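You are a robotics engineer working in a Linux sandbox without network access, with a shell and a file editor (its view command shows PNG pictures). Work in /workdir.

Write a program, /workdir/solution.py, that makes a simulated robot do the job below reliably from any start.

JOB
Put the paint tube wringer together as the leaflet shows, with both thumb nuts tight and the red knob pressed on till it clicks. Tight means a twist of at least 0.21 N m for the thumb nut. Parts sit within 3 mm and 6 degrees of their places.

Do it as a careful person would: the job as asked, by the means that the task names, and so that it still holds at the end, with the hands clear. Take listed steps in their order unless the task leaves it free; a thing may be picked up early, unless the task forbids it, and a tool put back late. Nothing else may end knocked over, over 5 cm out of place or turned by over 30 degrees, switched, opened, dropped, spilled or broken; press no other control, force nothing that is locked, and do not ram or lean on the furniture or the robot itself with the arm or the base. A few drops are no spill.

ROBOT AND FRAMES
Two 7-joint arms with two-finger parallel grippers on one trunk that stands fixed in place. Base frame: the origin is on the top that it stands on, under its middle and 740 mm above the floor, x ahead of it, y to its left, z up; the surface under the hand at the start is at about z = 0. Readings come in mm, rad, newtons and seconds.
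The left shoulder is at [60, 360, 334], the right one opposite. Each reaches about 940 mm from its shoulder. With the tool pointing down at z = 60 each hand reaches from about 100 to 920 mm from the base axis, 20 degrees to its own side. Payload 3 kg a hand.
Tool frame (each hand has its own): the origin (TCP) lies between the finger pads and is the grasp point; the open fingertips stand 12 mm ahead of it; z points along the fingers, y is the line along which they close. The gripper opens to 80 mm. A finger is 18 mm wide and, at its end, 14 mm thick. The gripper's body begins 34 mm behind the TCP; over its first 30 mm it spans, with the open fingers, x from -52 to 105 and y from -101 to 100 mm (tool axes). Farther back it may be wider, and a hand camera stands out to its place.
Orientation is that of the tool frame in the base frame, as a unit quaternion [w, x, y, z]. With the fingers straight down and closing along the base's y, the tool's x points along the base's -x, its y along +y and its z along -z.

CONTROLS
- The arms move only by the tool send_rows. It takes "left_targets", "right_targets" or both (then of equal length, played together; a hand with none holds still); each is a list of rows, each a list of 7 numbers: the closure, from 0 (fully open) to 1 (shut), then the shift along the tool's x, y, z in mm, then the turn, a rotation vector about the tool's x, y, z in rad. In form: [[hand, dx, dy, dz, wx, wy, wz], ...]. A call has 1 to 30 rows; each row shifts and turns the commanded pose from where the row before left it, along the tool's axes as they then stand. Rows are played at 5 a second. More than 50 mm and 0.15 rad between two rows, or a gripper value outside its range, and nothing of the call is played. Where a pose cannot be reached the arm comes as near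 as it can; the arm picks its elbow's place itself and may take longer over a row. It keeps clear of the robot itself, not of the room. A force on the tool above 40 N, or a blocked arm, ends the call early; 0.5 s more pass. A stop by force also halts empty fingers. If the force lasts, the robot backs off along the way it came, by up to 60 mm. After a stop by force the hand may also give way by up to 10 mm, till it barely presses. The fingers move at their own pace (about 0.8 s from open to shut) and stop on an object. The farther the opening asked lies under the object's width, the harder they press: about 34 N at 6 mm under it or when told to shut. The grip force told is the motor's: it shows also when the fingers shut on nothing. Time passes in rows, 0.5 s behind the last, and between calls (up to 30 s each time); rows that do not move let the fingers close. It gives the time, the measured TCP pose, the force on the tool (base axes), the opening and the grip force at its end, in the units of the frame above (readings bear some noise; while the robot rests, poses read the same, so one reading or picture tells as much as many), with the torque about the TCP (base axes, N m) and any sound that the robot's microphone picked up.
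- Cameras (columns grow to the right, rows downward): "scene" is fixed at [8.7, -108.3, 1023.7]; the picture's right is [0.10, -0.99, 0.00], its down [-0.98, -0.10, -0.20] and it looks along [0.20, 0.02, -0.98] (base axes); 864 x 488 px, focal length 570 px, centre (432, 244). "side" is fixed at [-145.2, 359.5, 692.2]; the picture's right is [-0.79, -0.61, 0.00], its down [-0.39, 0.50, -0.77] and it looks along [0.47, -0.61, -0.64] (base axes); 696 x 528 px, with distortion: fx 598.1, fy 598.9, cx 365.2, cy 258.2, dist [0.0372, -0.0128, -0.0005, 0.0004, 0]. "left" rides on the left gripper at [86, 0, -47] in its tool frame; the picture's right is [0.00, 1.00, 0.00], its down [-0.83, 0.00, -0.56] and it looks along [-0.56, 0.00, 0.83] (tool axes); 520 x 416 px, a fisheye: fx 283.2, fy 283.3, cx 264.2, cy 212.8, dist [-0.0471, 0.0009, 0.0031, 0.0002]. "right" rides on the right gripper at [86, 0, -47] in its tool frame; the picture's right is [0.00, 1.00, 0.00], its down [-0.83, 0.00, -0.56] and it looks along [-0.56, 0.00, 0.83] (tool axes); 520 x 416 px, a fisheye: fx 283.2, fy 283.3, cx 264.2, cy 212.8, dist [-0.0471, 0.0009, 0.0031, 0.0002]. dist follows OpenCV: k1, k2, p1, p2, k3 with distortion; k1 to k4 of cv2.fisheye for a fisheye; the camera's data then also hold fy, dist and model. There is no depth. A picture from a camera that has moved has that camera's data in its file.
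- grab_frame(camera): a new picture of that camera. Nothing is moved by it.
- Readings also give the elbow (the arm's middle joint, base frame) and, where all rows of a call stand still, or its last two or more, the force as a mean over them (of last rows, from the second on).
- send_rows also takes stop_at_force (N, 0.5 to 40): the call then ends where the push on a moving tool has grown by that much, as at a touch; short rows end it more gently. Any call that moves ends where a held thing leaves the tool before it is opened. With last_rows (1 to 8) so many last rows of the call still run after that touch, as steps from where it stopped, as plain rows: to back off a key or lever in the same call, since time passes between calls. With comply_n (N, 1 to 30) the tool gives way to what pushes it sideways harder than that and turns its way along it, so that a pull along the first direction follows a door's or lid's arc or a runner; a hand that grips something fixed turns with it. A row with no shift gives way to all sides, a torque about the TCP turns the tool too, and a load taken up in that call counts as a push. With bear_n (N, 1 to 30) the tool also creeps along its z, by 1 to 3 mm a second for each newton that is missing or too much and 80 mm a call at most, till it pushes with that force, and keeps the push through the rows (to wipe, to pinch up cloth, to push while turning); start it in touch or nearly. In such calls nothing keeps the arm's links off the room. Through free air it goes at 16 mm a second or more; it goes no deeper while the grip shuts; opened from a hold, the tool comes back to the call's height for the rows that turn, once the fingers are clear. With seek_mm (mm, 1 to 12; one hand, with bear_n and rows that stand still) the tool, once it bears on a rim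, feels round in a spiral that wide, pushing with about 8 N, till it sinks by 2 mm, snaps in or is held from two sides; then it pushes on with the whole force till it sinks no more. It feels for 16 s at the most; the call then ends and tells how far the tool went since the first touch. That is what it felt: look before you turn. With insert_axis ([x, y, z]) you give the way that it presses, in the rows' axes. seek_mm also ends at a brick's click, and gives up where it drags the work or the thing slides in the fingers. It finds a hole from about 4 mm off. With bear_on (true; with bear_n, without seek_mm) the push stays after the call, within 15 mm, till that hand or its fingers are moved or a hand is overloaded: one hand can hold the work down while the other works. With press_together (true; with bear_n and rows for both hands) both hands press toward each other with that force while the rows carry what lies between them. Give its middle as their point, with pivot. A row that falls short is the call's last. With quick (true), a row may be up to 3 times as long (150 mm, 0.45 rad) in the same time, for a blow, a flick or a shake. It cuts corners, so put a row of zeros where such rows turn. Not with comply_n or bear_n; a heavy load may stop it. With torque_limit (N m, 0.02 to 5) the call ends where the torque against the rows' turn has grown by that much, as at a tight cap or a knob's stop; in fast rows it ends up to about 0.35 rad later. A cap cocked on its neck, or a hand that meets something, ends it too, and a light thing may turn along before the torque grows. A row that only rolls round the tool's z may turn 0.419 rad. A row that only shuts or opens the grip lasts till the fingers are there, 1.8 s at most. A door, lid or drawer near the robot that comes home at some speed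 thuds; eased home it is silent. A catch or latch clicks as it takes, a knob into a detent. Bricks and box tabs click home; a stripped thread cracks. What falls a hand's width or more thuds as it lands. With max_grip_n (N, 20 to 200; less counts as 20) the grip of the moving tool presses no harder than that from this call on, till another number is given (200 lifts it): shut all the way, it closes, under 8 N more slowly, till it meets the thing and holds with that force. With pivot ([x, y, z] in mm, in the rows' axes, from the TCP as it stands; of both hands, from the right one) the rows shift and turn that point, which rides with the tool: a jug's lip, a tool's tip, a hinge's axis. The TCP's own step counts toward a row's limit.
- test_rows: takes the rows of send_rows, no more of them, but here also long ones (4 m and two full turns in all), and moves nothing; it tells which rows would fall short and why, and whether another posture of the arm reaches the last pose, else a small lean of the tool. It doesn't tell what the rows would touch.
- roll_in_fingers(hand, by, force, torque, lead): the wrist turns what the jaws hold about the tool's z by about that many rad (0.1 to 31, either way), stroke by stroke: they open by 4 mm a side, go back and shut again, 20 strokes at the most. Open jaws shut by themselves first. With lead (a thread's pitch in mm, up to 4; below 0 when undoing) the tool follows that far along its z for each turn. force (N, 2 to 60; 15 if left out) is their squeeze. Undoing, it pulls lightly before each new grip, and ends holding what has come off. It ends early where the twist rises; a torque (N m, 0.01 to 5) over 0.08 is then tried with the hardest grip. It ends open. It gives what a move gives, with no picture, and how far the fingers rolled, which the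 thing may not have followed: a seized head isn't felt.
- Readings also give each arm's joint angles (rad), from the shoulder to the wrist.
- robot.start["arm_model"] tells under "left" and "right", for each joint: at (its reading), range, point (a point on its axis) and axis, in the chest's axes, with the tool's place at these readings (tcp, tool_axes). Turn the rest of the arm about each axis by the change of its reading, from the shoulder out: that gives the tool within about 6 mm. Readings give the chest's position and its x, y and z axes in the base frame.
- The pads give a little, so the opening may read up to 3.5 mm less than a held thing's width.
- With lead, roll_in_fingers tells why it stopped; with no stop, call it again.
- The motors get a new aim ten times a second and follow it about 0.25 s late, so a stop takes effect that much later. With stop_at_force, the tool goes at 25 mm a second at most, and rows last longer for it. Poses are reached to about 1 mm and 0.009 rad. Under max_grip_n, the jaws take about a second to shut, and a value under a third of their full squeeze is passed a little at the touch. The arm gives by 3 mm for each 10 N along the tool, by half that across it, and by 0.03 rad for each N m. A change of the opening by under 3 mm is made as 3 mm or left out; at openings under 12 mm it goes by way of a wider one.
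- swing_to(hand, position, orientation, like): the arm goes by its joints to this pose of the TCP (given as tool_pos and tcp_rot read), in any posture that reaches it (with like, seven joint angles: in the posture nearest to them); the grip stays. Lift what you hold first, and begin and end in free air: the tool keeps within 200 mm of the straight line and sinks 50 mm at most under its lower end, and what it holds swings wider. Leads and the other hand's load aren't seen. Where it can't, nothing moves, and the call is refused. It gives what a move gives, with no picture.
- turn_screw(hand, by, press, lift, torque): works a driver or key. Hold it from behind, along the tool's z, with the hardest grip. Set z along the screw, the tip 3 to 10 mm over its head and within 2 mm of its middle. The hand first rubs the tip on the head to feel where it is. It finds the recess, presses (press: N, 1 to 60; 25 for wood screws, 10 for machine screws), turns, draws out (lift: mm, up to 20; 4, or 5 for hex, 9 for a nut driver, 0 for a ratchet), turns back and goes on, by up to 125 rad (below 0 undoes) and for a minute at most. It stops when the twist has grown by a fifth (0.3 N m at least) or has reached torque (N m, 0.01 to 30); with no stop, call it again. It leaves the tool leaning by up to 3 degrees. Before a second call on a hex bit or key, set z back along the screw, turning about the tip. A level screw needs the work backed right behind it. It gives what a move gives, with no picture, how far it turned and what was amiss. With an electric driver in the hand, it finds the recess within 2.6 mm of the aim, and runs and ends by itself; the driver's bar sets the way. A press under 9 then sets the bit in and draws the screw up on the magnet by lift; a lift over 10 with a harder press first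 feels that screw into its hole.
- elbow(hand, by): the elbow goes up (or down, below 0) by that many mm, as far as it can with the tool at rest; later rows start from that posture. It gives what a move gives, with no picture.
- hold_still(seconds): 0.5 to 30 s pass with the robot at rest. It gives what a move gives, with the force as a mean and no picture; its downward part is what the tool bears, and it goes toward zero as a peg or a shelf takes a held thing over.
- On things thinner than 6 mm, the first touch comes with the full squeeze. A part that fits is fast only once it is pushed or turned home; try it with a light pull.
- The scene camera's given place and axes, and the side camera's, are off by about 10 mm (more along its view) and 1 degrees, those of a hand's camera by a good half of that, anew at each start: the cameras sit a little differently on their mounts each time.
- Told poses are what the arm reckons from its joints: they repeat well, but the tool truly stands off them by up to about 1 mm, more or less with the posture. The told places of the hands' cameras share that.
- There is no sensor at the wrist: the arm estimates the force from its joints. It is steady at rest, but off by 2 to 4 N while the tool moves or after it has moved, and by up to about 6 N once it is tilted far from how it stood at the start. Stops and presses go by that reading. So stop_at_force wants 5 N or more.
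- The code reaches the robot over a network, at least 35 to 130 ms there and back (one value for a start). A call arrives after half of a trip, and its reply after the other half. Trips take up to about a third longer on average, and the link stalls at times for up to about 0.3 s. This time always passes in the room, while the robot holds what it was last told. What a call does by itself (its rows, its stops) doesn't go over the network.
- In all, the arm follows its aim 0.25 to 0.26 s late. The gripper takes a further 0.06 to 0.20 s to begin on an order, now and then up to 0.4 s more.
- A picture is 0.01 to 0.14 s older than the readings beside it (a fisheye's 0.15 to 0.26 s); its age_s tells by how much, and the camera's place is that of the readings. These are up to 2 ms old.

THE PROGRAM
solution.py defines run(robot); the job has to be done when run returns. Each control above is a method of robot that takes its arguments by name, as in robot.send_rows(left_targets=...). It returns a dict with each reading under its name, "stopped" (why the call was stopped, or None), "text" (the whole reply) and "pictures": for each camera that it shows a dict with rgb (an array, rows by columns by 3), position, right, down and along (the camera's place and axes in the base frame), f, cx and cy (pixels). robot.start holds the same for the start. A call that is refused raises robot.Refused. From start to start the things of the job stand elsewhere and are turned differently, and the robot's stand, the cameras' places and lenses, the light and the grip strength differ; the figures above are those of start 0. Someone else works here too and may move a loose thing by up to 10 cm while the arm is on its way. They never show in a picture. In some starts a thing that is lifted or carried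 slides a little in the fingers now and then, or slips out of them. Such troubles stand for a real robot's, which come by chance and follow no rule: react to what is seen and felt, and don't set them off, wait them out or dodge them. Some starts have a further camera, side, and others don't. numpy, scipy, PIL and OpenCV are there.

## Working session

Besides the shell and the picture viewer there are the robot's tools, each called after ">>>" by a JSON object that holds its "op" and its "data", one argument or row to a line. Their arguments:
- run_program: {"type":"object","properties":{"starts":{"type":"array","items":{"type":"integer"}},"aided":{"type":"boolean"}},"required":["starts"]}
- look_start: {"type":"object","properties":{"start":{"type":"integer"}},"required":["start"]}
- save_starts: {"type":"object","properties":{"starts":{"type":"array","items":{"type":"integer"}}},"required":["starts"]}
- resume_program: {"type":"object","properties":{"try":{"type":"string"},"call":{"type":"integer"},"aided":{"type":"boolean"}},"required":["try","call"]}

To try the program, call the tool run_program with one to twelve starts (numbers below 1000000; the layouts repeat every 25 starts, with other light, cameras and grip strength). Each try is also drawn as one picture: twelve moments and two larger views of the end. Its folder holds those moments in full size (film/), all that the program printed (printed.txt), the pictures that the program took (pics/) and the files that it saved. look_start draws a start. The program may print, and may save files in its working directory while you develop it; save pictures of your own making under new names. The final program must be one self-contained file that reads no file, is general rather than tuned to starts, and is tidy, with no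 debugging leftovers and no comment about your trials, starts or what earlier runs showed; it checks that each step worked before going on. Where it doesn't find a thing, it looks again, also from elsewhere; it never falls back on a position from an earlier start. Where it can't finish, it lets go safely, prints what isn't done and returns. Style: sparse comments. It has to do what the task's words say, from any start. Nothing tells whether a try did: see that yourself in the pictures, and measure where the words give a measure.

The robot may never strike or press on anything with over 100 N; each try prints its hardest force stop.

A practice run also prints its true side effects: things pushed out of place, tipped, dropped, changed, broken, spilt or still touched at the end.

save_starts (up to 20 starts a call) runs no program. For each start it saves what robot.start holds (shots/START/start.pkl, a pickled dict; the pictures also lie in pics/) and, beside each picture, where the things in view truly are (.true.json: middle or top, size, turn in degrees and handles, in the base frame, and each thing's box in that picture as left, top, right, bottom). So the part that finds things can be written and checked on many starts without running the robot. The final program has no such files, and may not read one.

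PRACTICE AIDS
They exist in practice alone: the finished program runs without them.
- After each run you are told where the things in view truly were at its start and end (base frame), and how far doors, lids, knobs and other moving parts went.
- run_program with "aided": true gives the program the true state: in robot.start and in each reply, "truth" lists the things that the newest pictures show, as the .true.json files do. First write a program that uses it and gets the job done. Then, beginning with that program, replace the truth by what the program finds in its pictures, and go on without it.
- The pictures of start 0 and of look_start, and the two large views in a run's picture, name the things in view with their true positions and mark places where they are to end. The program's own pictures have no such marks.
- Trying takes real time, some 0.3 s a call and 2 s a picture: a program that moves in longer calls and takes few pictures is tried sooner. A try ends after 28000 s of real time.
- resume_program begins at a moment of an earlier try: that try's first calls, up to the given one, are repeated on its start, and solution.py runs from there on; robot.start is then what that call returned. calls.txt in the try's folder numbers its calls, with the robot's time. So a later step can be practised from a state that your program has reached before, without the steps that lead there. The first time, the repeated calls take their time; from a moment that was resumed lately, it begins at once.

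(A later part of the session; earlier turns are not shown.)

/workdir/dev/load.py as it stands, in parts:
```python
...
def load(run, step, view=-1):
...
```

>>> {"op": "run_program", "data": {
  "starts": [9001,9104,9207,9310,9413,9516,9619,9722,9800,9903,10006,10109]
}}

```text
start 9001: the program ran to its end; ended at 1217 s after 496 calls; force stops 0; side effects: none; picture: runs/073_start9001/film.png
truly, at the start (base frame, mm): long axle roller middle [238.0, -165.0, 24.0], turned -22.0 degrees; short axle roller middle [189.0, -136.0, 24.0], turned -22.0 degrees; brass pressure block middle [93.0, -689.0, 9.0], turned -177.0 degrees; brass pressure block middle [215.0, -384.0, 9.0], turned -29.0 degrees; bridge plate middle [329.0, -513.0, 4.0], turned -106.0 degrees; tube guide middle [496.0, -603.0, 8.0], turned 21.0 degrees; thumb nut middle [94.0, -582.0, 8.0], turned 6.0 degrees; thumb nut middle [368.0, -733.0, 8.0], turned -132.0 degrees; red hand knob middle [375.0, -161.0, 29.0], turned 127.0 degrees; wringer leaflet middle [584.0, -271.0, 133.0], turned -91.0 degrees
truly, at the end (base frame, mm): long axle roller middle [310.0, -359.0, 44.0], turned 0.0 degrees; short axle roller middle [310.0, -350.0, 67.0], turned 0.0 degrees; brass pressure block middle [310.0, -305.0, 81.0], turned 90.0 degrees; bridge plate middle [311.0, -351.0, 95.0], turned -90.0 degrees; tube guide middle [268.0, -350.0, 58.0], turned 90.0 degrees; thumb nut middle [293.0, -395.0, 106.0], turned 60.0 degrees; thumb nut middle [327.0, -305.0, 106.0], turned 52.0 degrees; red hand knob middle [310.0, -416.0, 44.0], turned 180.0 degrees; mold board middle [310.0, 580.0, 45.0], turned -90.0 degrees; pink mold half middle [306.0, 408.0, 13.0], turned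 -87.0 degrees
The wringer is put together.

start 9104: the program ran to its end; ended at 1217 s after 518 calls; force stops 0; side effects: none; picture: runs/073_start9104/film.png
truly, at the start (base frame, mm): long axle roller middle [196.0, -173.0, 24.0], turned 33.0 degrees; short axle roller middle [144.0, -196.0, 24.0], turned 33.0 degrees; brass pressure block middle [391.0, -554.0, 9.0], turned 71.0 degrees; brass pressure block middle [49.0, -524.0, 9.0], turned -97.0 degrees; bridge plate middle [245.0, -569.0, 4.0], turned -128.0 degrees; tube guide middle [75.0, -760.0, 8.0], turned -52.0 degrees; thumb nut middle [219.0, -699.0, 8.0], turned 62.0 degrees; thumb nut middle [82.0, -634.0, 8.0], turned 104.0 degrees; red hand knob middle [403.0, -140.0, 29.0], turned 81.0 degrees; wheel chock middle [405.0, -127.0, 12.0], turned -99.0 degrees
truly, at the end (base frame, mm): long axle roller middle [310.0, -359.0, 44.0], turned -1.0 degrees; short axle roller middle [310.0, -350.0, 67.0], turned 180.0 degrees; brass pressure block middle [310.0, -305.0, 81.0], turned 90.0 degrees; brass pressure block middle [310.0, -395.0, 81.0], turned 90.0 degrees; bridge plate middle [310.0, -350.0, 95.0], turned 90.0 degrees; tube guide middle [267.0, -350.0, 58.0], turned 90.0 degrees; thumb nut middle [293.0, -395.0, 106.0], turned 78.0 degrees; thumb nut middle [327.0, -305.0, 106.0], turned 157.0 degrees; red hand knob middle [310.0, -416.0, 44.0], turned 8.0 degrees; wringer leaflet middle [544.0, -453.0, 133.0], turned -92.0 degrees; pink mold half middle [306.0, 408.0, 13.0], turned -87.0 degrees
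the thumb nut is not between the fingers; looking again
The wringer is put together.

start 9207: the program ran to its end; ended at 1742 s after 759 calls; force stops 0; side effects: none; picture: runs/073_start9207/film.png
truly, at the start (base frame, mm): long axle roller middle [180.0, 63.0, 24.0], turned 29.0 degrees; short axle roller middle [127.0, 44.0, 24.0], turned 29.0 degrees; brass pressure block middle [354.0, -60.0, 9.0], turned 73.0 degrees; brass pressure block middle [221.0, -207.0, 9.0], turned 10.0 degrees; bridge plate middle [342.0, -291.0, 4.0], turned -105.0 degrees; tube guide middle [215.0, -265.0, 8.0], turned 9.0 degrees; thumb nut middle [42.0, -243.0, 8.0], turned -106.0 degrees; thumb nut middle [291.0, -545.0, 8.0], turned -30.0 degrees; red hand knob middle [281.0, -29.0, 29.0], turned 99.0 degrees; wringer leaflet middle [541.0, -69.0, 133.0], turned -98.0 degrees
truly, at the end (base frame, mm): long axle roller middle [310.0, -159.0, 44.0], turned 0.0 degrees; short axle roller middle [310.0, -150.0, 68.0], turned 180.0 degrees; brass pressure block middle [310.0, -105.0, 81.0], turned 90.0 degrees; brass pressure block middle [310.0, -195.0, 81.0], turned -90.0 degrees; bridge plate middle [310.0, -150.0, 95.0], turned 90.0 degrees; tube guide middle [267.0, -150.0, 58.0], turned 90.0 degrees; thumb nut middle [293.0, -195.0, 106.0], turned -104.0 degrees; thumb nut middle [327.0, -105.0, 106.0], turned -140.0 degrees; red hand knob middle [311.0, -216.0, 44.0], turned -180.0 degrees; pink mold half middle [306.0, 608.0, 13.0], turned -87.0 degrees; wooden wedge middle [255.0, 528.0, 8.0], turned -87.0 degrees; blue mold half middle [216.0, 608.0, 10.0], turned -87.0 degrees; pressure plate middle [399.0, 555.0, 5.0], turned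 -92.0 degrees; wooden wedge middle [255.0, 484.0, 8.0], turned -94.0 degrees
the thumb nut may not lie as it was put down; looking again
the red knob may not lie as it was put down; looking again
The wringer is put together.

start 9310: the program ran to its end; ended at 1205 s after 583 calls; force stops 0; side effects: none; picture: runs/073_start9310/film.png
truly, at the start (base frame, mm): long axle roller middle [184.0, -133.0, 24.0], turned -35.0 degrees; short axle roller middle [144.0, -93.0, 24.0], turned -35.0 degrees; brass pressure block middle [418.0, -176.0, 9.0], turned -140.0 degrees; brass pressure block middle [328.0, -341.0, 9.0], turned -156.0 degrees; bridge plate middle [281.0, -483.0, 4.0], turned -73.0 degrees; tube guide middle [321.0, -618.0, 8.0], turned 12.0 degrees; thumb nut middle [233.0, -338.0, 8.0], turned 89.0 degrees; thumb nut middle [192.0, -397.0, 8.0], turned -138.0 degrees; red hand knob middle [376.0, -26.0, 29.0], turned 109.0 degrees; wringer leaflet middle [597.0, -260.0, 133.0], turned -96.0 degrees; wheel chock middle [371.0, -14.0, 12.0], turned -71.0 degrees
truly, at the end (base frame, mm): long axle roller middle [310.0, -259.0, 44.0], turned 0.0 degrees; short axle roller middle [310.0, -250.0, 68.0], turned 0.0 degrees; brass pressure block middle [310.0, -205.0, 81.0], turned -90.0 degrees; brass pressure block middle [310.0, -295.0, 81.0], turned -90.0 degrees; bridge plate middle [310.0, -249.0, 95.0], turned 90.0 degrees; tube guide middle [267.0, -249.0, 58.0], turned -90.0 degrees; thumb nut middle [293.0, -295.0, 106.0], turned -151.0 degrees; thumb nut middle [327.0, -205.0, 106.0], turned -145.0 degrees; red hand knob middle [310.0, -316.0, 44.0], turned 180.0 degrees; pink mold half middle [306.0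, 508.0, 13.0], turned -87.0 degrees; mold board middle [310.0, 680.0, 45.0], turned -90.0 degrees; blue mold half middle [216.0, 508.0, 10.0], turned -87.0 degrees; pressure plate middle [399.0, 455.0, 5.0], turned -92.0 degrees; wooden wedge middle [255.0, 428.0, 8.0], turned -87.0 degrees
the right arm was stopped: stopped (right hand): the held thing left the tool; the commanded pose is now the measured one; trying again
the thumb nut slipped out of the fingers; looking again
The wringer is put together.

start 9413: the program ran to its end; ended at 1419 s after 726 calls; force stops 0; side effects: none; picture: runs/073_start9413/film.png
truly, at the start (base frame, mm): long axle roller middle [149.0, -119.0, 24.0], turned -12.0 degrees; short axle roller middle [96.0, -99.0, 24.0], turned -12.0 degrees; brass pressure block middle [226.0, -270.0, 9.0], turned -90.0 degrees; brass pressure block middle [186.0, -213.0, 9.0], turned 155.0 degrees; bridge plate middle [250.0, -427.0, 4.0], turned -91.0 degrees; tube guide middle [238.0, -588.0, 8.0], turned 63.0 degrees; thumb nut middle [307.0, -144.0, 8.0], turned 60.0 degrees; thumb nut middle [171.0, -268.0, 8.0], turned -46.0 degrees; red hand knob middle [370.0, -17.0, 29.0], turned 101.0 degrees; wringer leaflet middle [541.0, -160.0, 133.0], turned -84.0 degrees; wheel chock middle [367.0, -4.0, 12.0], turned -79.0 degrees
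truly, at the end (base frame, mm): long axle roller middle [310.0, -259.0, 44.0], turned 0.0 degrees; short axle roller middle [310.0, -250.0, 68.0], turned 0.0 degrees; brass pressure block middle [310.0, -294.0, 81.0], turned 90.0 degrees; brass pressure block middle [310.0, -205.0, 81.0], turned 90.0 degrees; bridge plate middle [310.0, -250.0, 95.0], turned -90.0 degrees; tube guide middle [267.0, -250.0, 58.0], turned 90.0 degrees; thumb nut middle [327.0, -205.0, 106.0], turned 20.0 degrees; thumb nut middle [293.0, -295.0, 106.0], turned -9.0 degrees; red hand knob middle [311.0, -316.0, 44.0], turned 1.0 degrees; pressure plate middle [399.0, 455.0, 5.0], turned -92.0 degrees
the bridge plate is not between the fingers; looking again
The wringer is put together.

start 9516: the program ran to its end; ended at 1331 s after 540 calls; force stops 0; side effects: none; picture: runs/073_start9516/film.png
truly, at the start (base frame, mm): long axle roller middle [266.0, -135.0, 24.0], turned -11.0 degrees; short axle roller middle [213.0, -115.0, 24.0], turned -11.0 degrees; brass pressure block middle [288.0, -443.0, 9.0], turned -7.0 degrees; brass pressure block middle [292.0, -253.0, 9.0], turned -139.0 degrees; bridge plate middle [290.0, -591.0, 4.0], turned -78.0 degrees; tube guide middle [406.0, -278.0, 8.0], turned -114.0 degrees; thumb nut middle [380.0, -483.0, 8.0], turned 132.0 degrees; thumb nut middle [168.0, -439.0, 8.0], turned 116.0 degrees; red hand knob middle [363.0, -141.0, 29.0], turned 120.0 degrees; wringer leaflet middle [584.0, -254.0, 133.0], turned -96.0 degrees; wheel chock middle [356.0, -130.0, 12.0], turned -60.0 degrees
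truly, at the end (base frame, mm): long axle roller middle [310.0, -359.0, 44.0], turned 0.0 degrees; short axle roller middle [310.0, -350.0, 67.0], turned -180.0 degrees; brass pressure block middle [310.0, -305.0, 81.0], turned -90.0 degrees; brass pressure block middle [310.0, -395.0, 81.0], turned -90.0 degrees; bridge plate middle [310.0, -350.0, 95.0], turned -90.0 degrees; tube guide middle [267.0, -350.0, 58.0], turned 90.0 degrees; thumb nut middle [327.0, -305.0, 106.0], turned -161.0 degrees; thumb nut middle [293.0, -395.0, 106.0], turned 54.0 degrees; red hand knob middle [310.0, -416.0, 44.0], turned 0.0 degrees; mold board middle [310.0, 580.0, 45.0], turned -90.0 degrees; pink mold half middle [306.0, 408.0, 13.0], turned -87.0 degrees
the thumb nut is not between the fingers; looking again
The wringer is put together.

start 9619: the program ran to its end; ended at 1372 s after 604 calls; force stops 0; side effects: none; picture: runs/073_start9619/film.png
truly, at the start (base frame, mm): long axle roller middle [238.0, -126.0, 24.0], turned 11.0 degrees; short axle roller middle [181.0, -128.0, 24.0], turned 11.0 degrees; brass pressure block middle [129.0, -228.0, 9.0], turned 160.0 degrees; brass pressure block middle [305.0, -443.0, 9.0], turned -149.0 degrees; bridge plate middle [192.0, -578.0, 4.0], turned -78.0 degrees; tube guide middle [488.0, -591.0, 8.0], turned 15.0 degrees; thumb nut middle [61.0, -721.0, 8.0], turned -77.0 degrees; thumb nut middle [334.0, -587.0, 8.0], turned -77.0 degrees; red hand knob middle [330.0, -188.0, 29.0], turned 108.0 degrees; wringer leaflet middle [555.0, -300.0, 133.0], turned -76.0 degrees
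truly, at the end (base frame, mm): long axle roller middle [310.0, -359.0, 44.0], turned 0.0 degrees; short axle roller middle [310.0, -350.0, 67.0], turned 0.0 degrees; brass pressure block middle [310.0, -305.0, 81.0], turned -90.0 degrees; bridge plate middle [311.0, -350.0, 95.0], turned -90.0 degrees; tube guide middle [267.0, -350.0, 58.0], turned -90.0 degrees; thumb nut middle [293.0, -395.0, 106.0], turned 140.0 degrees; thumb nut middle [327.0, -305.0, 106.0], turned 114.0 degrees; red hand knob middle [310.0, -416.0, 44.0], turned 1.0 degrees; mold board middle [310.0, 580.0, 45.0], turned -90.0 degrees; pink mold half middle [306.0, 408.0, 13.0], turned -87.0 degrees
the right arm was stopped: stopped (right hand): the held thing left the tool; the commanded pose is now the measured one; trying again
the red knob slipped out of the fingers; looking again
the red knob may not lie as it was put down; looking again
The wringer is put together.

start 9722: the program ran to its end; ended at 1200 s after 551 calls; force stops 0; side effects: none; picture: runs/073_start9722/film.png
truly, at the start (base frame, mm): long axle roller middle [160.0, 2.0, 24.0], turned -14.0 degrees; short axle roller middle [108.0, 25.0, 24.0], turned -14.0 degrees; brass pressure block middle [373.0, -172.0, 9.0], turned 132.0 degrees; brass pressure block middle [232.0, -427.0, 9.0], turned 57.0 degrees; bridge plate middle [324.0, -364.0, 4.0], turned -98.0 degrees; tube guide middle [156.0, -179.0, 8.0], turned -11.0 degrees; thumb nut middle [249.0, -258.0, 8.0], turned -111.0 degrees; thumb nut middle [408.0, -424.0, 8.0], turned 165.0 degrees; red hand knob middle [394.0, -70.0, 29.0], turned 93.0 degrees; wringer leaflet middle [579.0, -152.0, 133.0], turned -96.0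 degrees; wheel chock middle [393.0, -57.0, 12.0], turned -87.0 degrees
truly, at the end (base frame, mm): long axle roller middle [310.0, -159.0, 44.0], turned 0.0 degrees; short axle roller middle [310.0, -150.0, 67.0], turned 0.0 degrees; brass pressure block middle [310.0, -195.0, 81.0], turned 90.0 degrees; brass pressure block middle [310.0, -105.0, 81.0], turned 90.0 degrees; bridge plate middle [311.0, -150.0, 95.0], turned 90.0 degrees; tube guide middle [267.0, -149.0, 58.0], turned 90.0 degrees; thumb nut middle [293.0, -195.0, 106.0], turned -175.0 degrees; thumb nut middle [327.0, -105.0, 106.0], turned 141.0 degrees; red hand knob middle [310.0, -216.0, 44.0], turned 180.0 degrees; wooden wedge middle [255.0, 528.0, 8.0], turned -87.0 degrees; pressure plate middle [399.0, 555.0, 5.0], turned -92.0 degrees; wooden wedge middle [255.0, 484.0, 8.0], turned -94.0 degrees
the short roller may not lie as it was put down; looking again
The wringer is put together.

start 9800: the program ran to its end; ended at 1448 s after 665 calls; force stops 0; side effects: none; picture: runs/073_start9800/film.png
truly, at the start (base frame, mm): long axle roller middle [159.0, -7.0, 24.0], turned 14.0 degrees; short axle roller middle [103.0, -12.0, 24.0], turned 14.0 degrees; brass pressure block middle [270.0, -48.0, 9.0], turned -101.0 degrees; brass pressure block middle [119.0, -491.0, 9.0], turned -95.0 degrees; bridge plate middle [265.0, -318.0, 4.0], turned -62.0 degrees; tube guide middle [134.0, -217.0, 8.0], turned 179.0 degrees; thumb nut middle [376.0, -203.0, 8.0], turned 109.0 degrees; thumb nut middle [419.0, -491.0, 8.0], turned -48.0 degrees; red hand knob middle [397.0, -75.0, 29.0], turned 119.0 degrees; wringer leaflet middle [568.0, -96.0,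 133.0], turned -89.0 degrees; wheel chock middle [391.0, -63.0, 12.0], turned -61.0 degrees
truly, at the end (base frame, mm): long axle roller middle [310.0, -159.0, 44.0], turned 0.0 degrees; short axle roller middle [310.0, -150.0, 67.0], turned 180.0 degrees; brass pressure block middle [310.0, -105.0, 81.0], turned -90.0 degrees; brass pressure block middle [310.0, -195.0, 81.0], turned 90.0 degrees; bridge plate middle [310.0, -151.0, 95.0], turned -90.0 degrees; tube guide middle [267.0, -150.0, 58.0], turned -90.0 degrees; thumb nut middle [293.0, -195.0, 106.0], turned -138.0 degrees; thumb nut middle [327.0, -105.0, 106.0], turned 145.0 degrees; red hand knob middle [310.0, -216.0, 44.0], turned 0.0 degrees; pressure plate middle [399.0, 555.0, 5.0], turned -92.0 degrees
The wringer is put together.

start 9903: the program ran to its end; ended at 1436 s after 686 calls; force stops 0; side effects: none; picture: runs/073_start9903/film.png
truly, at the start (base frame, mm): long axle roller middle [265.0, -81.0, 24.0], turned 13.0 degrees; short axle roller middle [208.0, -84.0, 24.0], turned 13.0 degrees; brass pressure block middle [126.0, -226.0, 9.0], turned 28.0 degrees; brass pressure block middle [191.0, -490.0, 9.0], turned -132.0 degrees; bridge plate middle [334.0, -407.0, 4.0], turned -100.0 degrees; tube guide middle [398.0, -283.0, 8.0], turned 71.0 degrees; thumb nut middle [454.0, -533.0, 8.0], turned -48.0 degrees; thumb nut middle [362.0, -671.0, 8.0], turned -37.0 degrees; red hand knob middle [374.0, -51.0, 29.0], turned 96.0 degrees; wringer leaflet middle [572.0, -220.0, 133.0], turned -82.0 degrees; wheel chock middle [373.0, -38.0, 12.0], turned -84.0 degrees
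truly, at the end (base frame, mm): long axle roller middle [310.0, -259.0, 44.0], turned 0.0 degrees; short axle roller middle [310.0, -250.0, 67.0], turned 0.0 degrees; brass pressure block middle [310.0, -295.0, 81.0], turned -90.0 degrees; brass pressure block middle [310.0, -205.0, 81.0], turned -90.0 degrees; bridge plate middle [311.0, -250.0, 95.0], turned -90.0 degrees; tube guide middle [268.0, -250.0, 58.0], turned -90.0 degrees; thumb nut middle [327.0, -205.0, 106.0], turned -96.0 degrees; thumb nut middle [293.0, -295.0, 106.0], turned 143.0 degrees; red hand knob middle [310.0, -316.0, 44.0], turned 179.0 degrees; pink mold half middle [306.0, 508.0, 13.0], turned -87.0 degrees; blue mold half middle [216.0, 508.0, 10.0], turned -87.0 degrees; pressure plate middle [399.0, 455.0, 5.0], turned -92.0 degrees; wooden wedge middle [255.0, 428.0, 8.0], turned -87.0 degrees
the long roller does not sit in its place; looking again
the long roller may not lie as it was put down; looking again
the long roller does not go in; trying again
the long roller does not go in; trying again
The wringer is put together.

start 10006: the program ran to its end; ended at 1431 s after 746 calls; force stops 0; side effects: none; picture: runs/073_start10006/film.png
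truly, at the start (base frame, mm): long axle roller middle [206.0, -208.0, 24.0], turned 22.0 degrees; short axle roller middle [151.0, -221.0, 24.0], turned 22.0 degrees; brass pressure block middle [278.0, -471.0, 9.0], turned -88.0 degrees; brass pressure block middle [363.0, -263.0, 9.0], turned 167.0 degrees; bridge plate middle [206.0, -557.0, 4.0], turned -80.0 degrees; tube guide middle [339.0, -646.0, 8.0], turned 135.0 degrees; thumb nut middle [202.0, -715.0, 8.0], turned -100.0 degrees; thumb nut middle [191.0, -408.0, 8.0], turned 143.0 degrees; red hand knob middle [356.0, -133.0, 29.0], turned 125.0 degrees; wringer leaflet middle [537.0, -313.0, 133.0], turned -90.0 degrees; wheel chock middle [349.0, -123.0, 12.0], turned -55.0 degrees; roller cradle middle [178.0, -210.0, 14.0], turned -68.0 degrees
truly, at the end (base frame, mm): long axle roller middle [310.0, -359.0, 44.0], turned -1.0 degrees; short axle roller middle [310.0, -350.0, 67.0], turned 0.0 degrees; brass pressure block middle [310.0, -395.0, 81.0], turned -91.0 degrees; brass pressure block middle [310.0, -305.0, 81.0], turned -90.0 degrees; bridge plate middle [310.0, -350.0, 95.0], turned -90.0 degrees; tube guide middle [267.0, -349.0, 58.0], turned -90.0 degrees; thumb nut middle [327.0, -305.0, 106.0], turned -134.0 degrees; thumb nut middle [293.0, -395.0, 106.0], turned 21.0 degrees; red hand knob middle [310.0, -416.0, 44.0], turned 179.0 degrees
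the fingers did not close well on the thumb nut; looking again
the tube guide does not go in; trying again
the right arm found no way; trying again
the right arm found no way; looking again
The wringer is put together.

start 10109: the program ran to its end; ended at 1163 s after 555 calls; force stops 0; side effects: none; picture: runs/073_start10109/film.png
truly, at the start (base frame, mm): long axle roller middle [196.0, -128.0, 24.0], turned 22.0 degrees; short axle roller middle [141.0, -141.0, 24.0], turned 22.0 degrees; brass pressure block middle [174.0, -261.0, 9.0], turned -116.0 degrees; brass pressure block middle [387.0, -635.0, 9.0], turned 130.0 degrees; bridge plate middle [335.0, -523.0, 4.0], turned -115.0 degrees; tube guide middle [301.0, -713.0, 8.0], turned 63.0 degrees; thumb nut middle [254.0, -520.0, 8.0], turned -11.0 degrees; thumb nut middle [213.0, -395.0, 8.0], turned 62.0 degrees; red hand knob middle [406.0, -157.0, 29.0], turned 76.0 degrees; wringer leaflet middle [574.0, -347.0, 133.0], turned -87.0 degrees; wheel chock middle [409.0, -145.0, 12.0], turned -104.0 degrees
truly, at the end (base frame, mm): long axle roller middle [310.0, -359.0, 44.0], turned 0.0 degrees; short axle roller middle [310.0, -350.0, 67.0], turned 180.0 degrees; brass pressure block middle [310.0, -394.0, 81.0], turned -90.0 degrees; brass pressure block middle [310.0, -305.0, 81.0], turned -90.0 degrees; bridge plate middle [310.0, -350.0, 95.0], turned 90.0 degrees; tube guide middle [267.0, -350.0, 58.0], turned -90.0 degrees; thumb nut middle [293.0, -395.0, 106.0], turned -3.0 degrees; thumb nut middle [327.0, -305.0, 106.0], turned 63.0 degrees; red hand knob middle [310.0, -416.0, 44.0], turned 180.0 degrees; mold board middle [310.0, 580.0,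 45.0], turned -90.0 degrees; pink mold half middle [306.0, 408.0, 13.0], turned -87.0 degrees
The wringer is put together.
```

```bash
cd /workdir; cmp solution.py /tmp/final_v4.py && echo "solution.py = tested build"; ls dev/sabotage.txt dev/resume.txt 2>&1; ls runs/073_start9001 runs/073_start9001/film runs/073_start9619/film; ls runs/073_start9001/pics | grep png | sort -n | tail -12 | tr '\n' ' '; echo; cat /tmp/sheet.py; for d in runs/073_*; do echo "$d $(tail -1 $d/printed.txt)"; done
```

```text
solution.py = tested build
ls: cannot access 'dev/sabotage.txt': No such file or directory
ls: cannot access 'dev/resume.txt': No such file or directory
runs/073_start9001:
calls.txt
film
film.png
pics
printed.txt
solution.py

runs/073_start9001/film:
00_0s.png
01_28s.png
02_64s.png
03_145s.png
04_180s.png
05_251s.png
06_310s.png
07_433s.png
08_538s.png
09_801s.png
10_1139s.png
11_1217s.png

runs/073_start9619/film:
00_0s.png
01_33s.png
02_100s.png
03_126s.png
04_179s.png
05_248s.png
06_345s.png
07_577s.png
08_870s.png
09_1023s.png
10_1196s.png
11_1372s.png
453_right.png 457_right.png 472_right.png 475_right.png 484_right.png 491_right.png 498_right.png 505_right.png 514_right.png 519_right.png 531_right.png 534_right.png 
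import glob,json,cv2,numpy as np,sys
run=sys.argv[1]; idx=eval(sys.argv[2]); crop=eval(sys.argv[3]) if len(sys.argv)>3 else (0,520,0,416); cols=int(sys.argv[4]) if len(sys.argv)>4 else 3
fs=sorted(glob.glob(f'/workdir/runs/{run}/pics/*_right.png')+glob.glob(f'/workdir/runs/{run}/pics/*_left.png'),key=lambda f:int(f.split('/')[-1].split('_')[0]))
ims=[]
for i in idx:
    im=cv2.imread(fs[i])[crop[2]:crop[3],crop[0]:crop[1]]; s=1560/cols/im.shape[1]; im=cv2.resize(im,None,fx=s,fy=s,interpolation=cv2.INTER_CUBIC)
    cv2.putText(im,str(i),(5,22),0,.8,(0,255,255),2); ims.append(im)
while len(ims)%cols: ims.append(ims[0]*0)
cv2.imwrite('/tmp/sheet.png',np.vstack([np.hstack(ims[i:i+cols]) for i in range(0,len(ims),cols)]))
runs/073_start10006 The wringer is put together.
runs/073_start10109 The wringer is put together.
runs/073_start9001 The wringer is put together.
runs/073_start9104 The wringer is put together.
runs/073_start9207 The wringer is put together.
runs/073_start9310 The wringer is put together.
runs/073_start9413 The wringer is put together.
runs/073_start9516 The wringer is put together.
runs/073_start9619 The wringer is put together.
runs/073_start9722 The wringer is put together.
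runs/073_start9800 The wringer is put together.
runs/073_start9903 The wringer is put together.
```

View /workdir/runs/073_start9001/film.png

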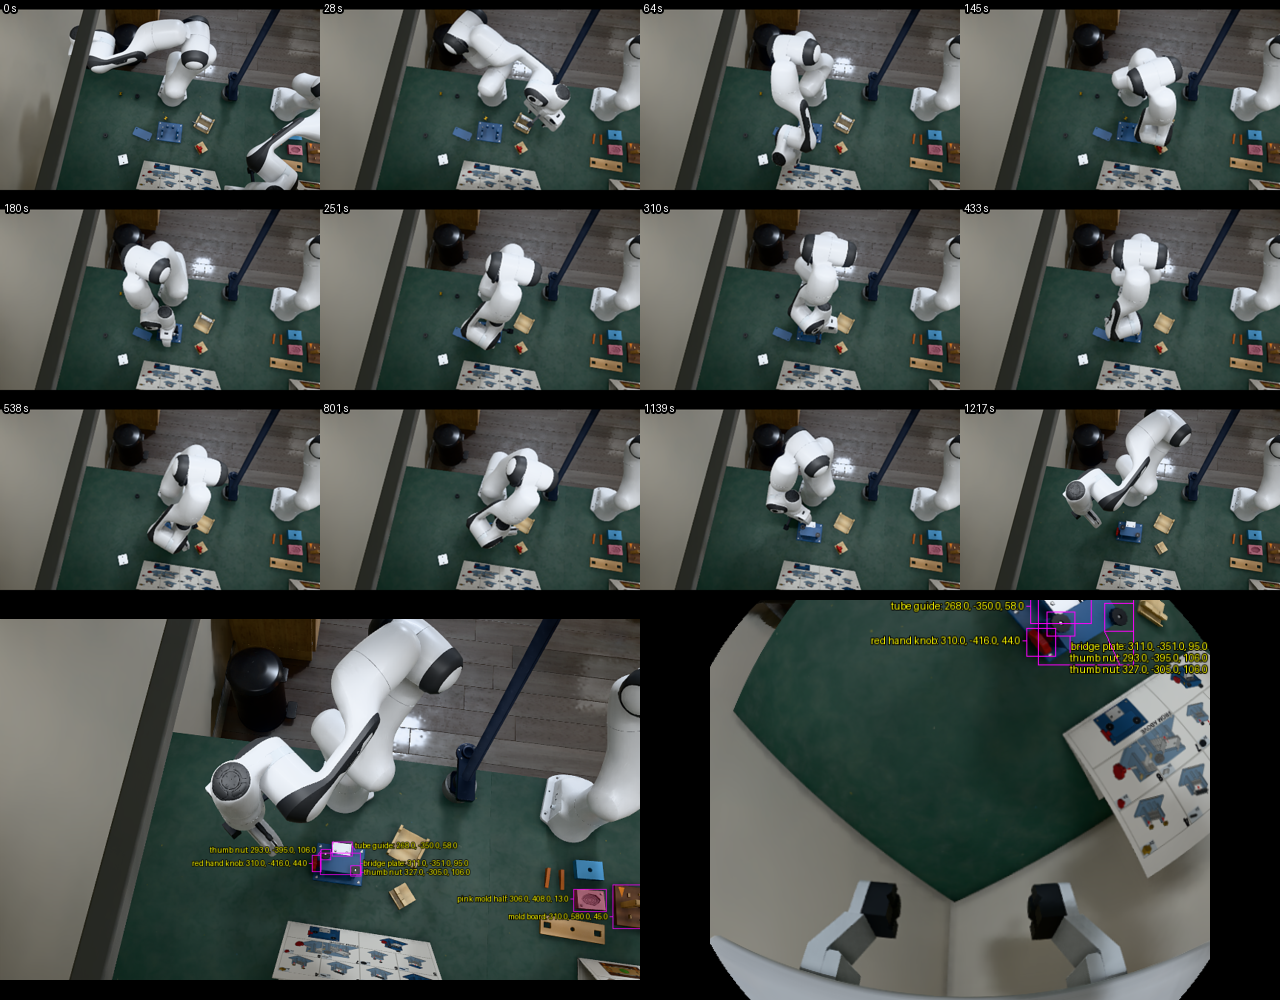

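View /workdir/runs/073_start9619/film.png

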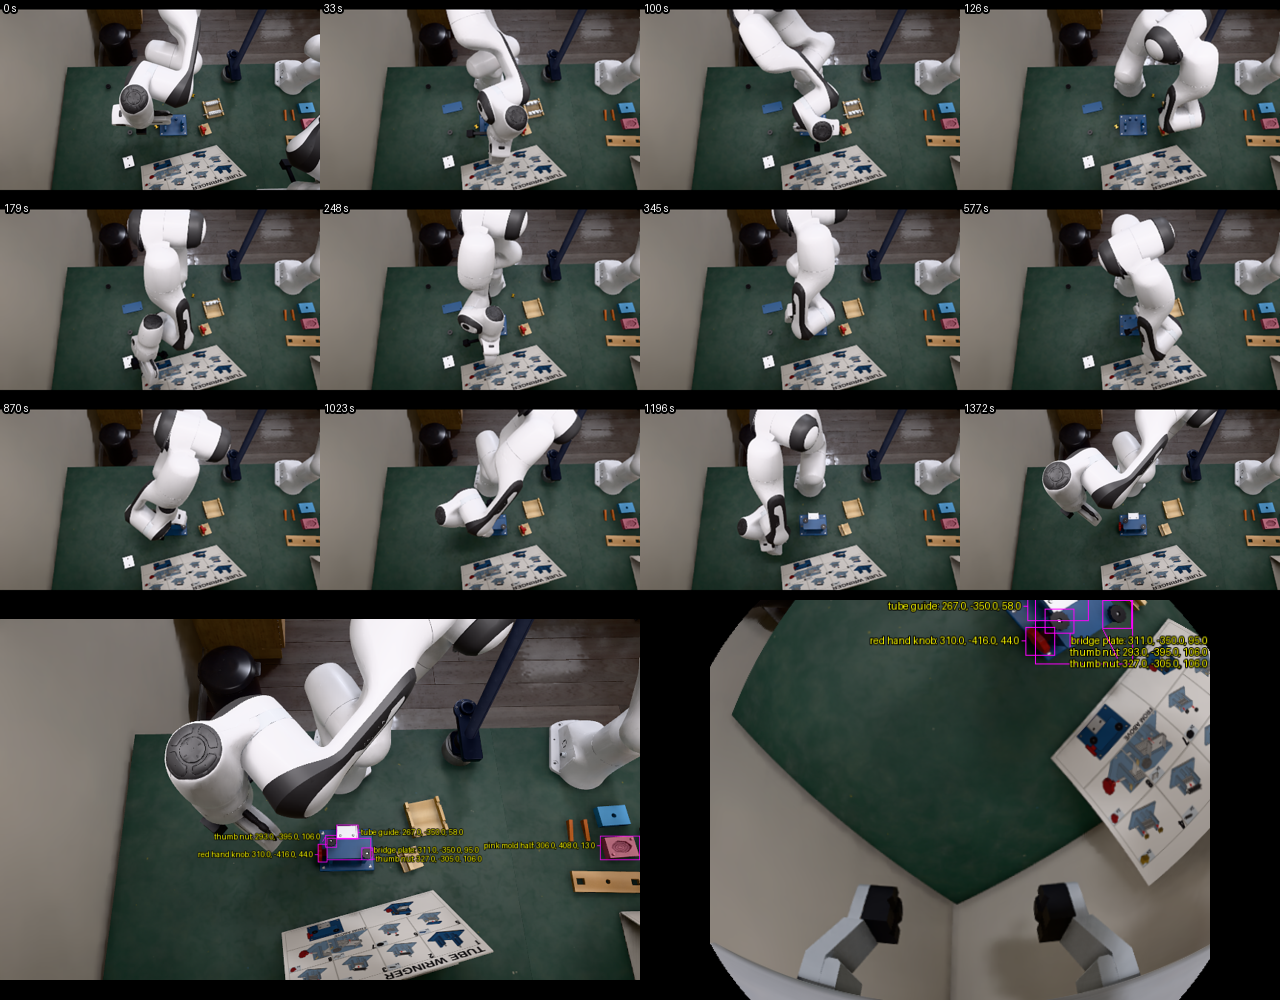

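```bash
cd /workdir; python3 - <<'E'
import glob, json, cv2, numpy as np
rows=[]
for run in ('073_start9001','073_start9619'):
    fs=sorted(glob.glob(f'runs/{run}/pics/*_right.png'),key=lambda f:int(f.split('/')[-1].split('_')[0]))
    near=[f for f in fs[12:] if np.linalg.norm(np.array(json.load(open(f.replace('.png','.json')))['position'])-[310,-370,120])<190]
    pick=[near[int(i)] for i in np.linspace(4,len(near)-1,12).round()]
    ims=[]
    for f in pick:
        im=cv2.resize(cv2.imread(f)[20:380,60:460],(400,360)); cv2.putText(im,run[-4:]+' '+f.split('/')[-1][:-10],(5,22),0,.7,(0,255,255),2); ims.append(im)
    cv2.imwrite(f'/tmp/chk_{run[-4:]}.png',np.vstack([np.hstack(ims[i:i+4]) for i in (0,4,8)]))
E
```

```text
(no output)
```

View /tmp/chk_9001.png

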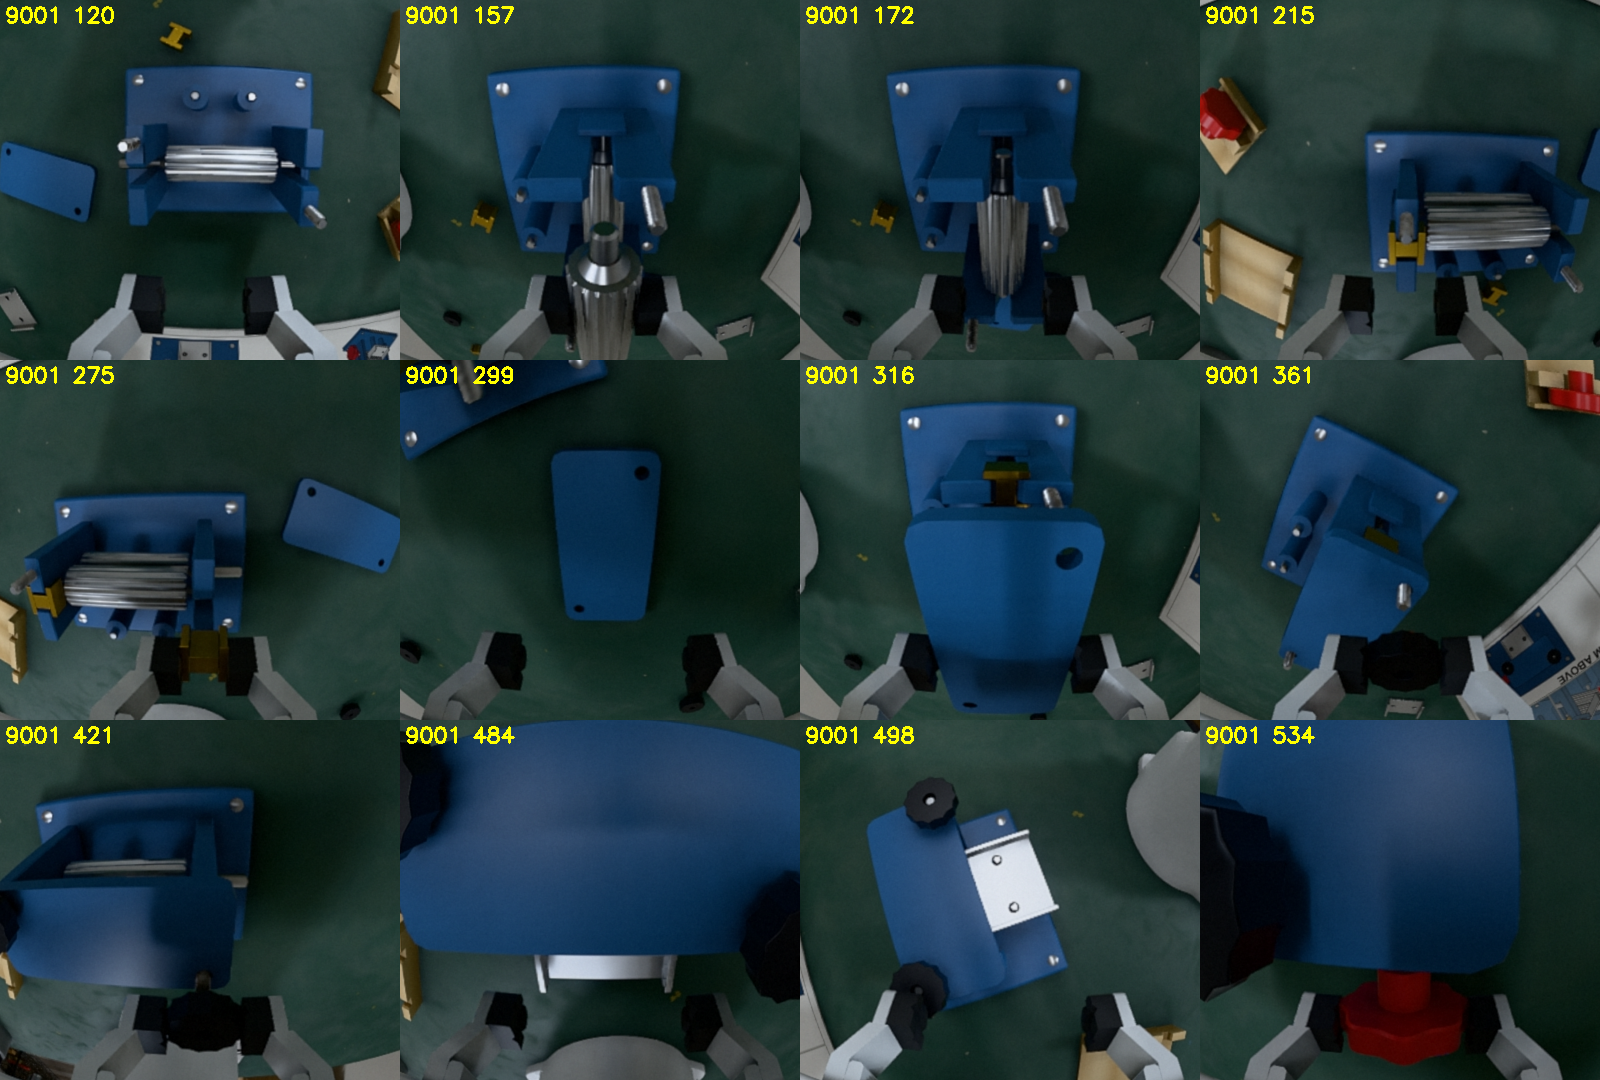

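View /tmp/chk_9619.png

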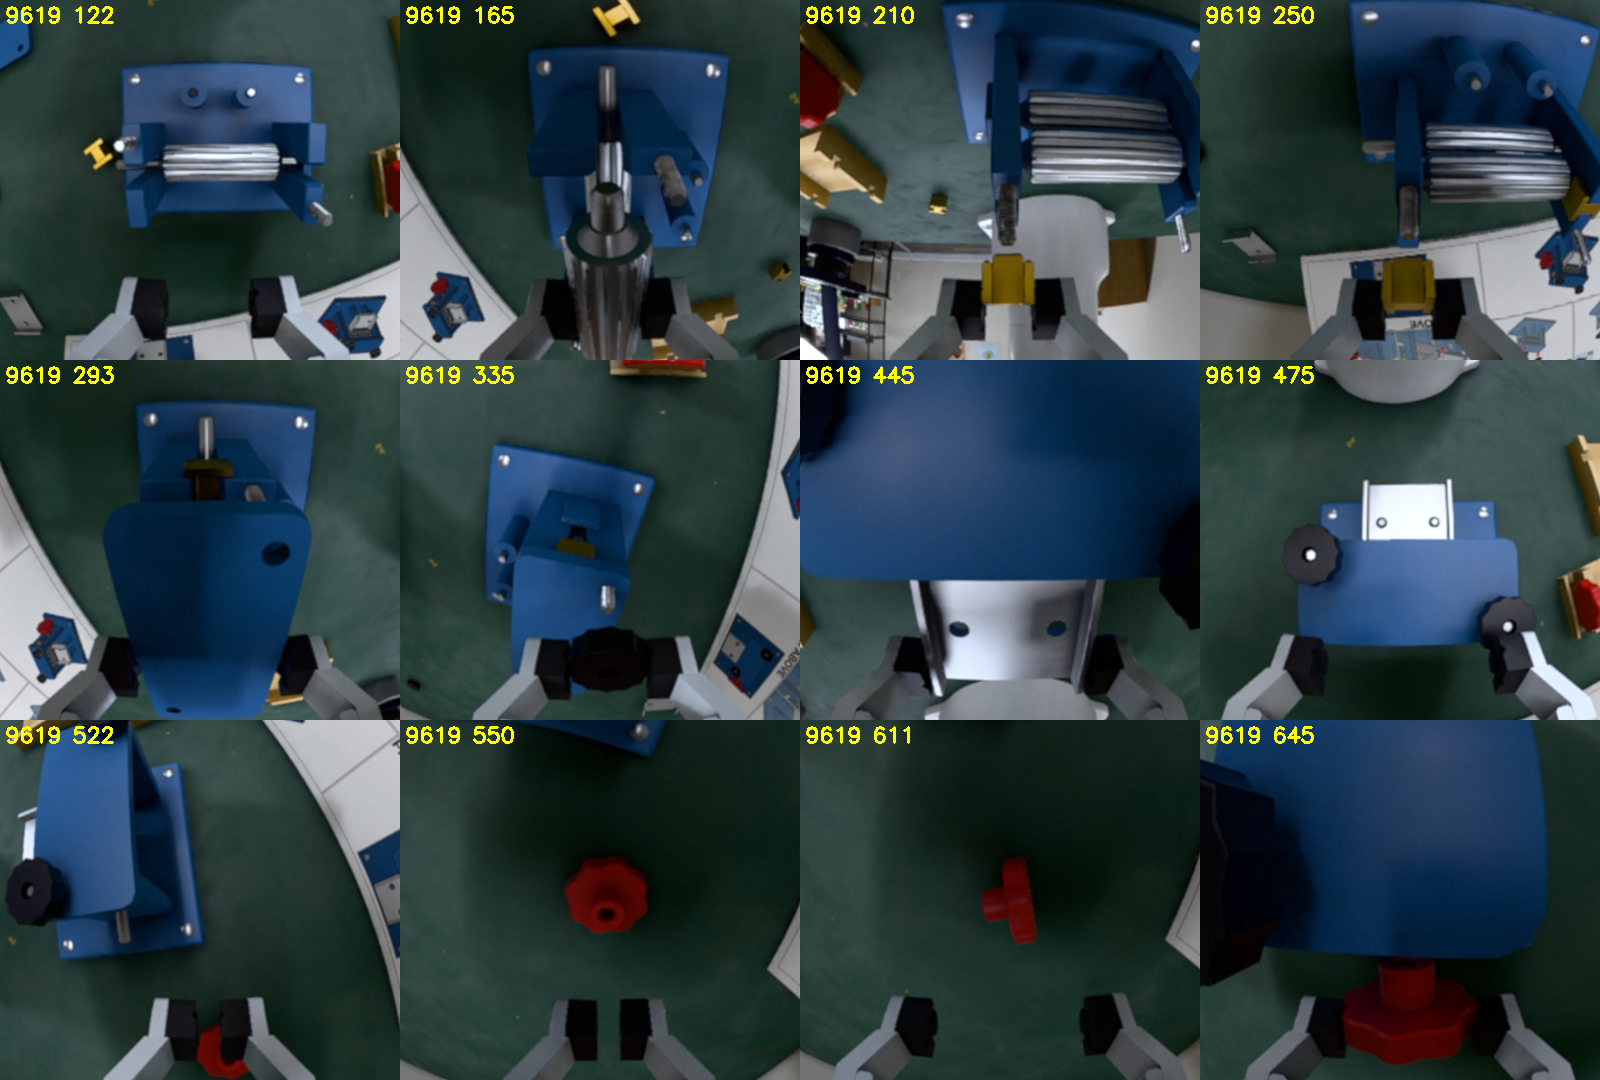

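```bash
cd /workdir; python3 - <<'E'
import glob, cv2, numpy as np
n=lambda f:int(f.split('/')[-1].split('_')[0])
fs=[f for f in sorted(glob.glob('runs/073_start9001/pics/*_right.png'),key=n) if 275<n(f)<299][:3]
ims=[]
for f in fs:
    im=cv2.resize(cv2.convertScaleAbs(cv2.imread(f),alpha=1.5),None,fx=1.2,fy=1.2); cv2.putText(im,str(n(f)),(5,22),0,.7,(0,255,255),2); ims.append(im)
cv2.imwrite('/tmp/chk.png',np.hstack(ims))
E
grep -n "#" solution.py | grep -v "^[0-9]*:# ---" | cut -c1-150; sed -n 1,22p solution.py; cmp solution.py runs/073_start9001/solution.py && echo same-as-run
```

```text
508:                # At the edge of its reach the hand gets on by turning away from the wrist's limit.
677:# The frame's origin lies on the table under the middle of the rollers; y runs along them.
870:# Limits of greenness and of warmth.
968:        # From close by, a pixel is finer than the shape is known.
1525:        # Straight up first, since the fingers may be behind something tall.
1882:        # From so close, bright parts mirror their surroundings, and only edges count.
1990:        # The nut's twist and the knob's click have already told that they are home.
1996:        # A part that is let go above its seat meets nothing that it could be pressed against.
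2023:            # The hand creeps over the strokes, and the wrist ends them against its limits.
"""Puts the paint tube wringer together, guided by the hand cameras. Lengths are in mm."""
import contextlib
import copy
from itertools import product

import cv2
import numpy as np
from scipy.linalg import block_diag
from scipy.ndimage import grey_erosion
from scipy.spatial.transform import Rotation

EX, EY, EZ = np.eye(3)
HAND_DOWN = np.diag([-1.0, 1.0, -1.0, 1.0])


class Failed(Exception):
    """Something did not work out, and may be tried again."""


class Stuck(Exception):
    """The job cannot be finished."""

same-as-run
```

View /tmp/chk.png

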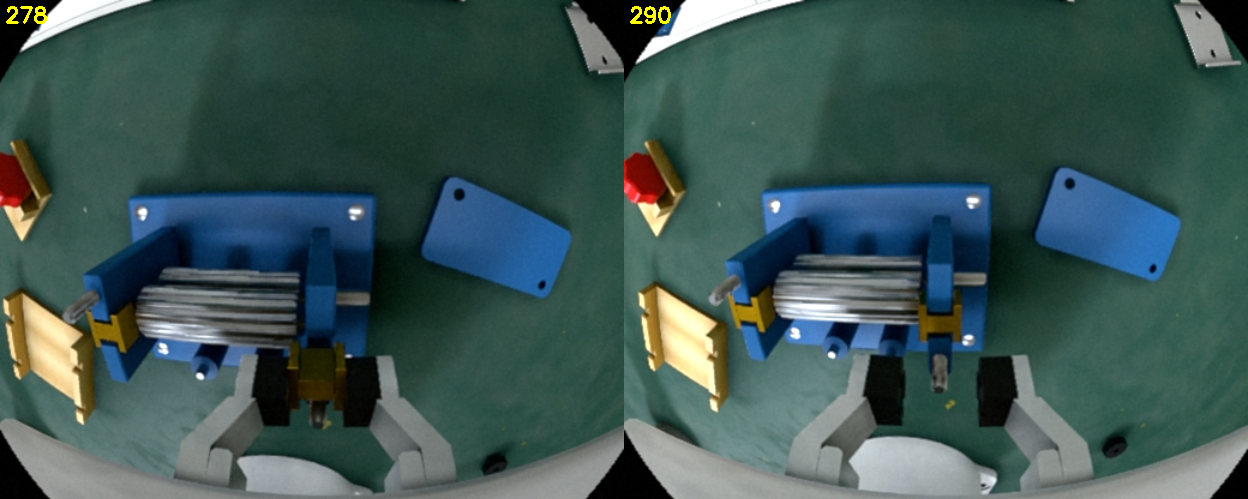

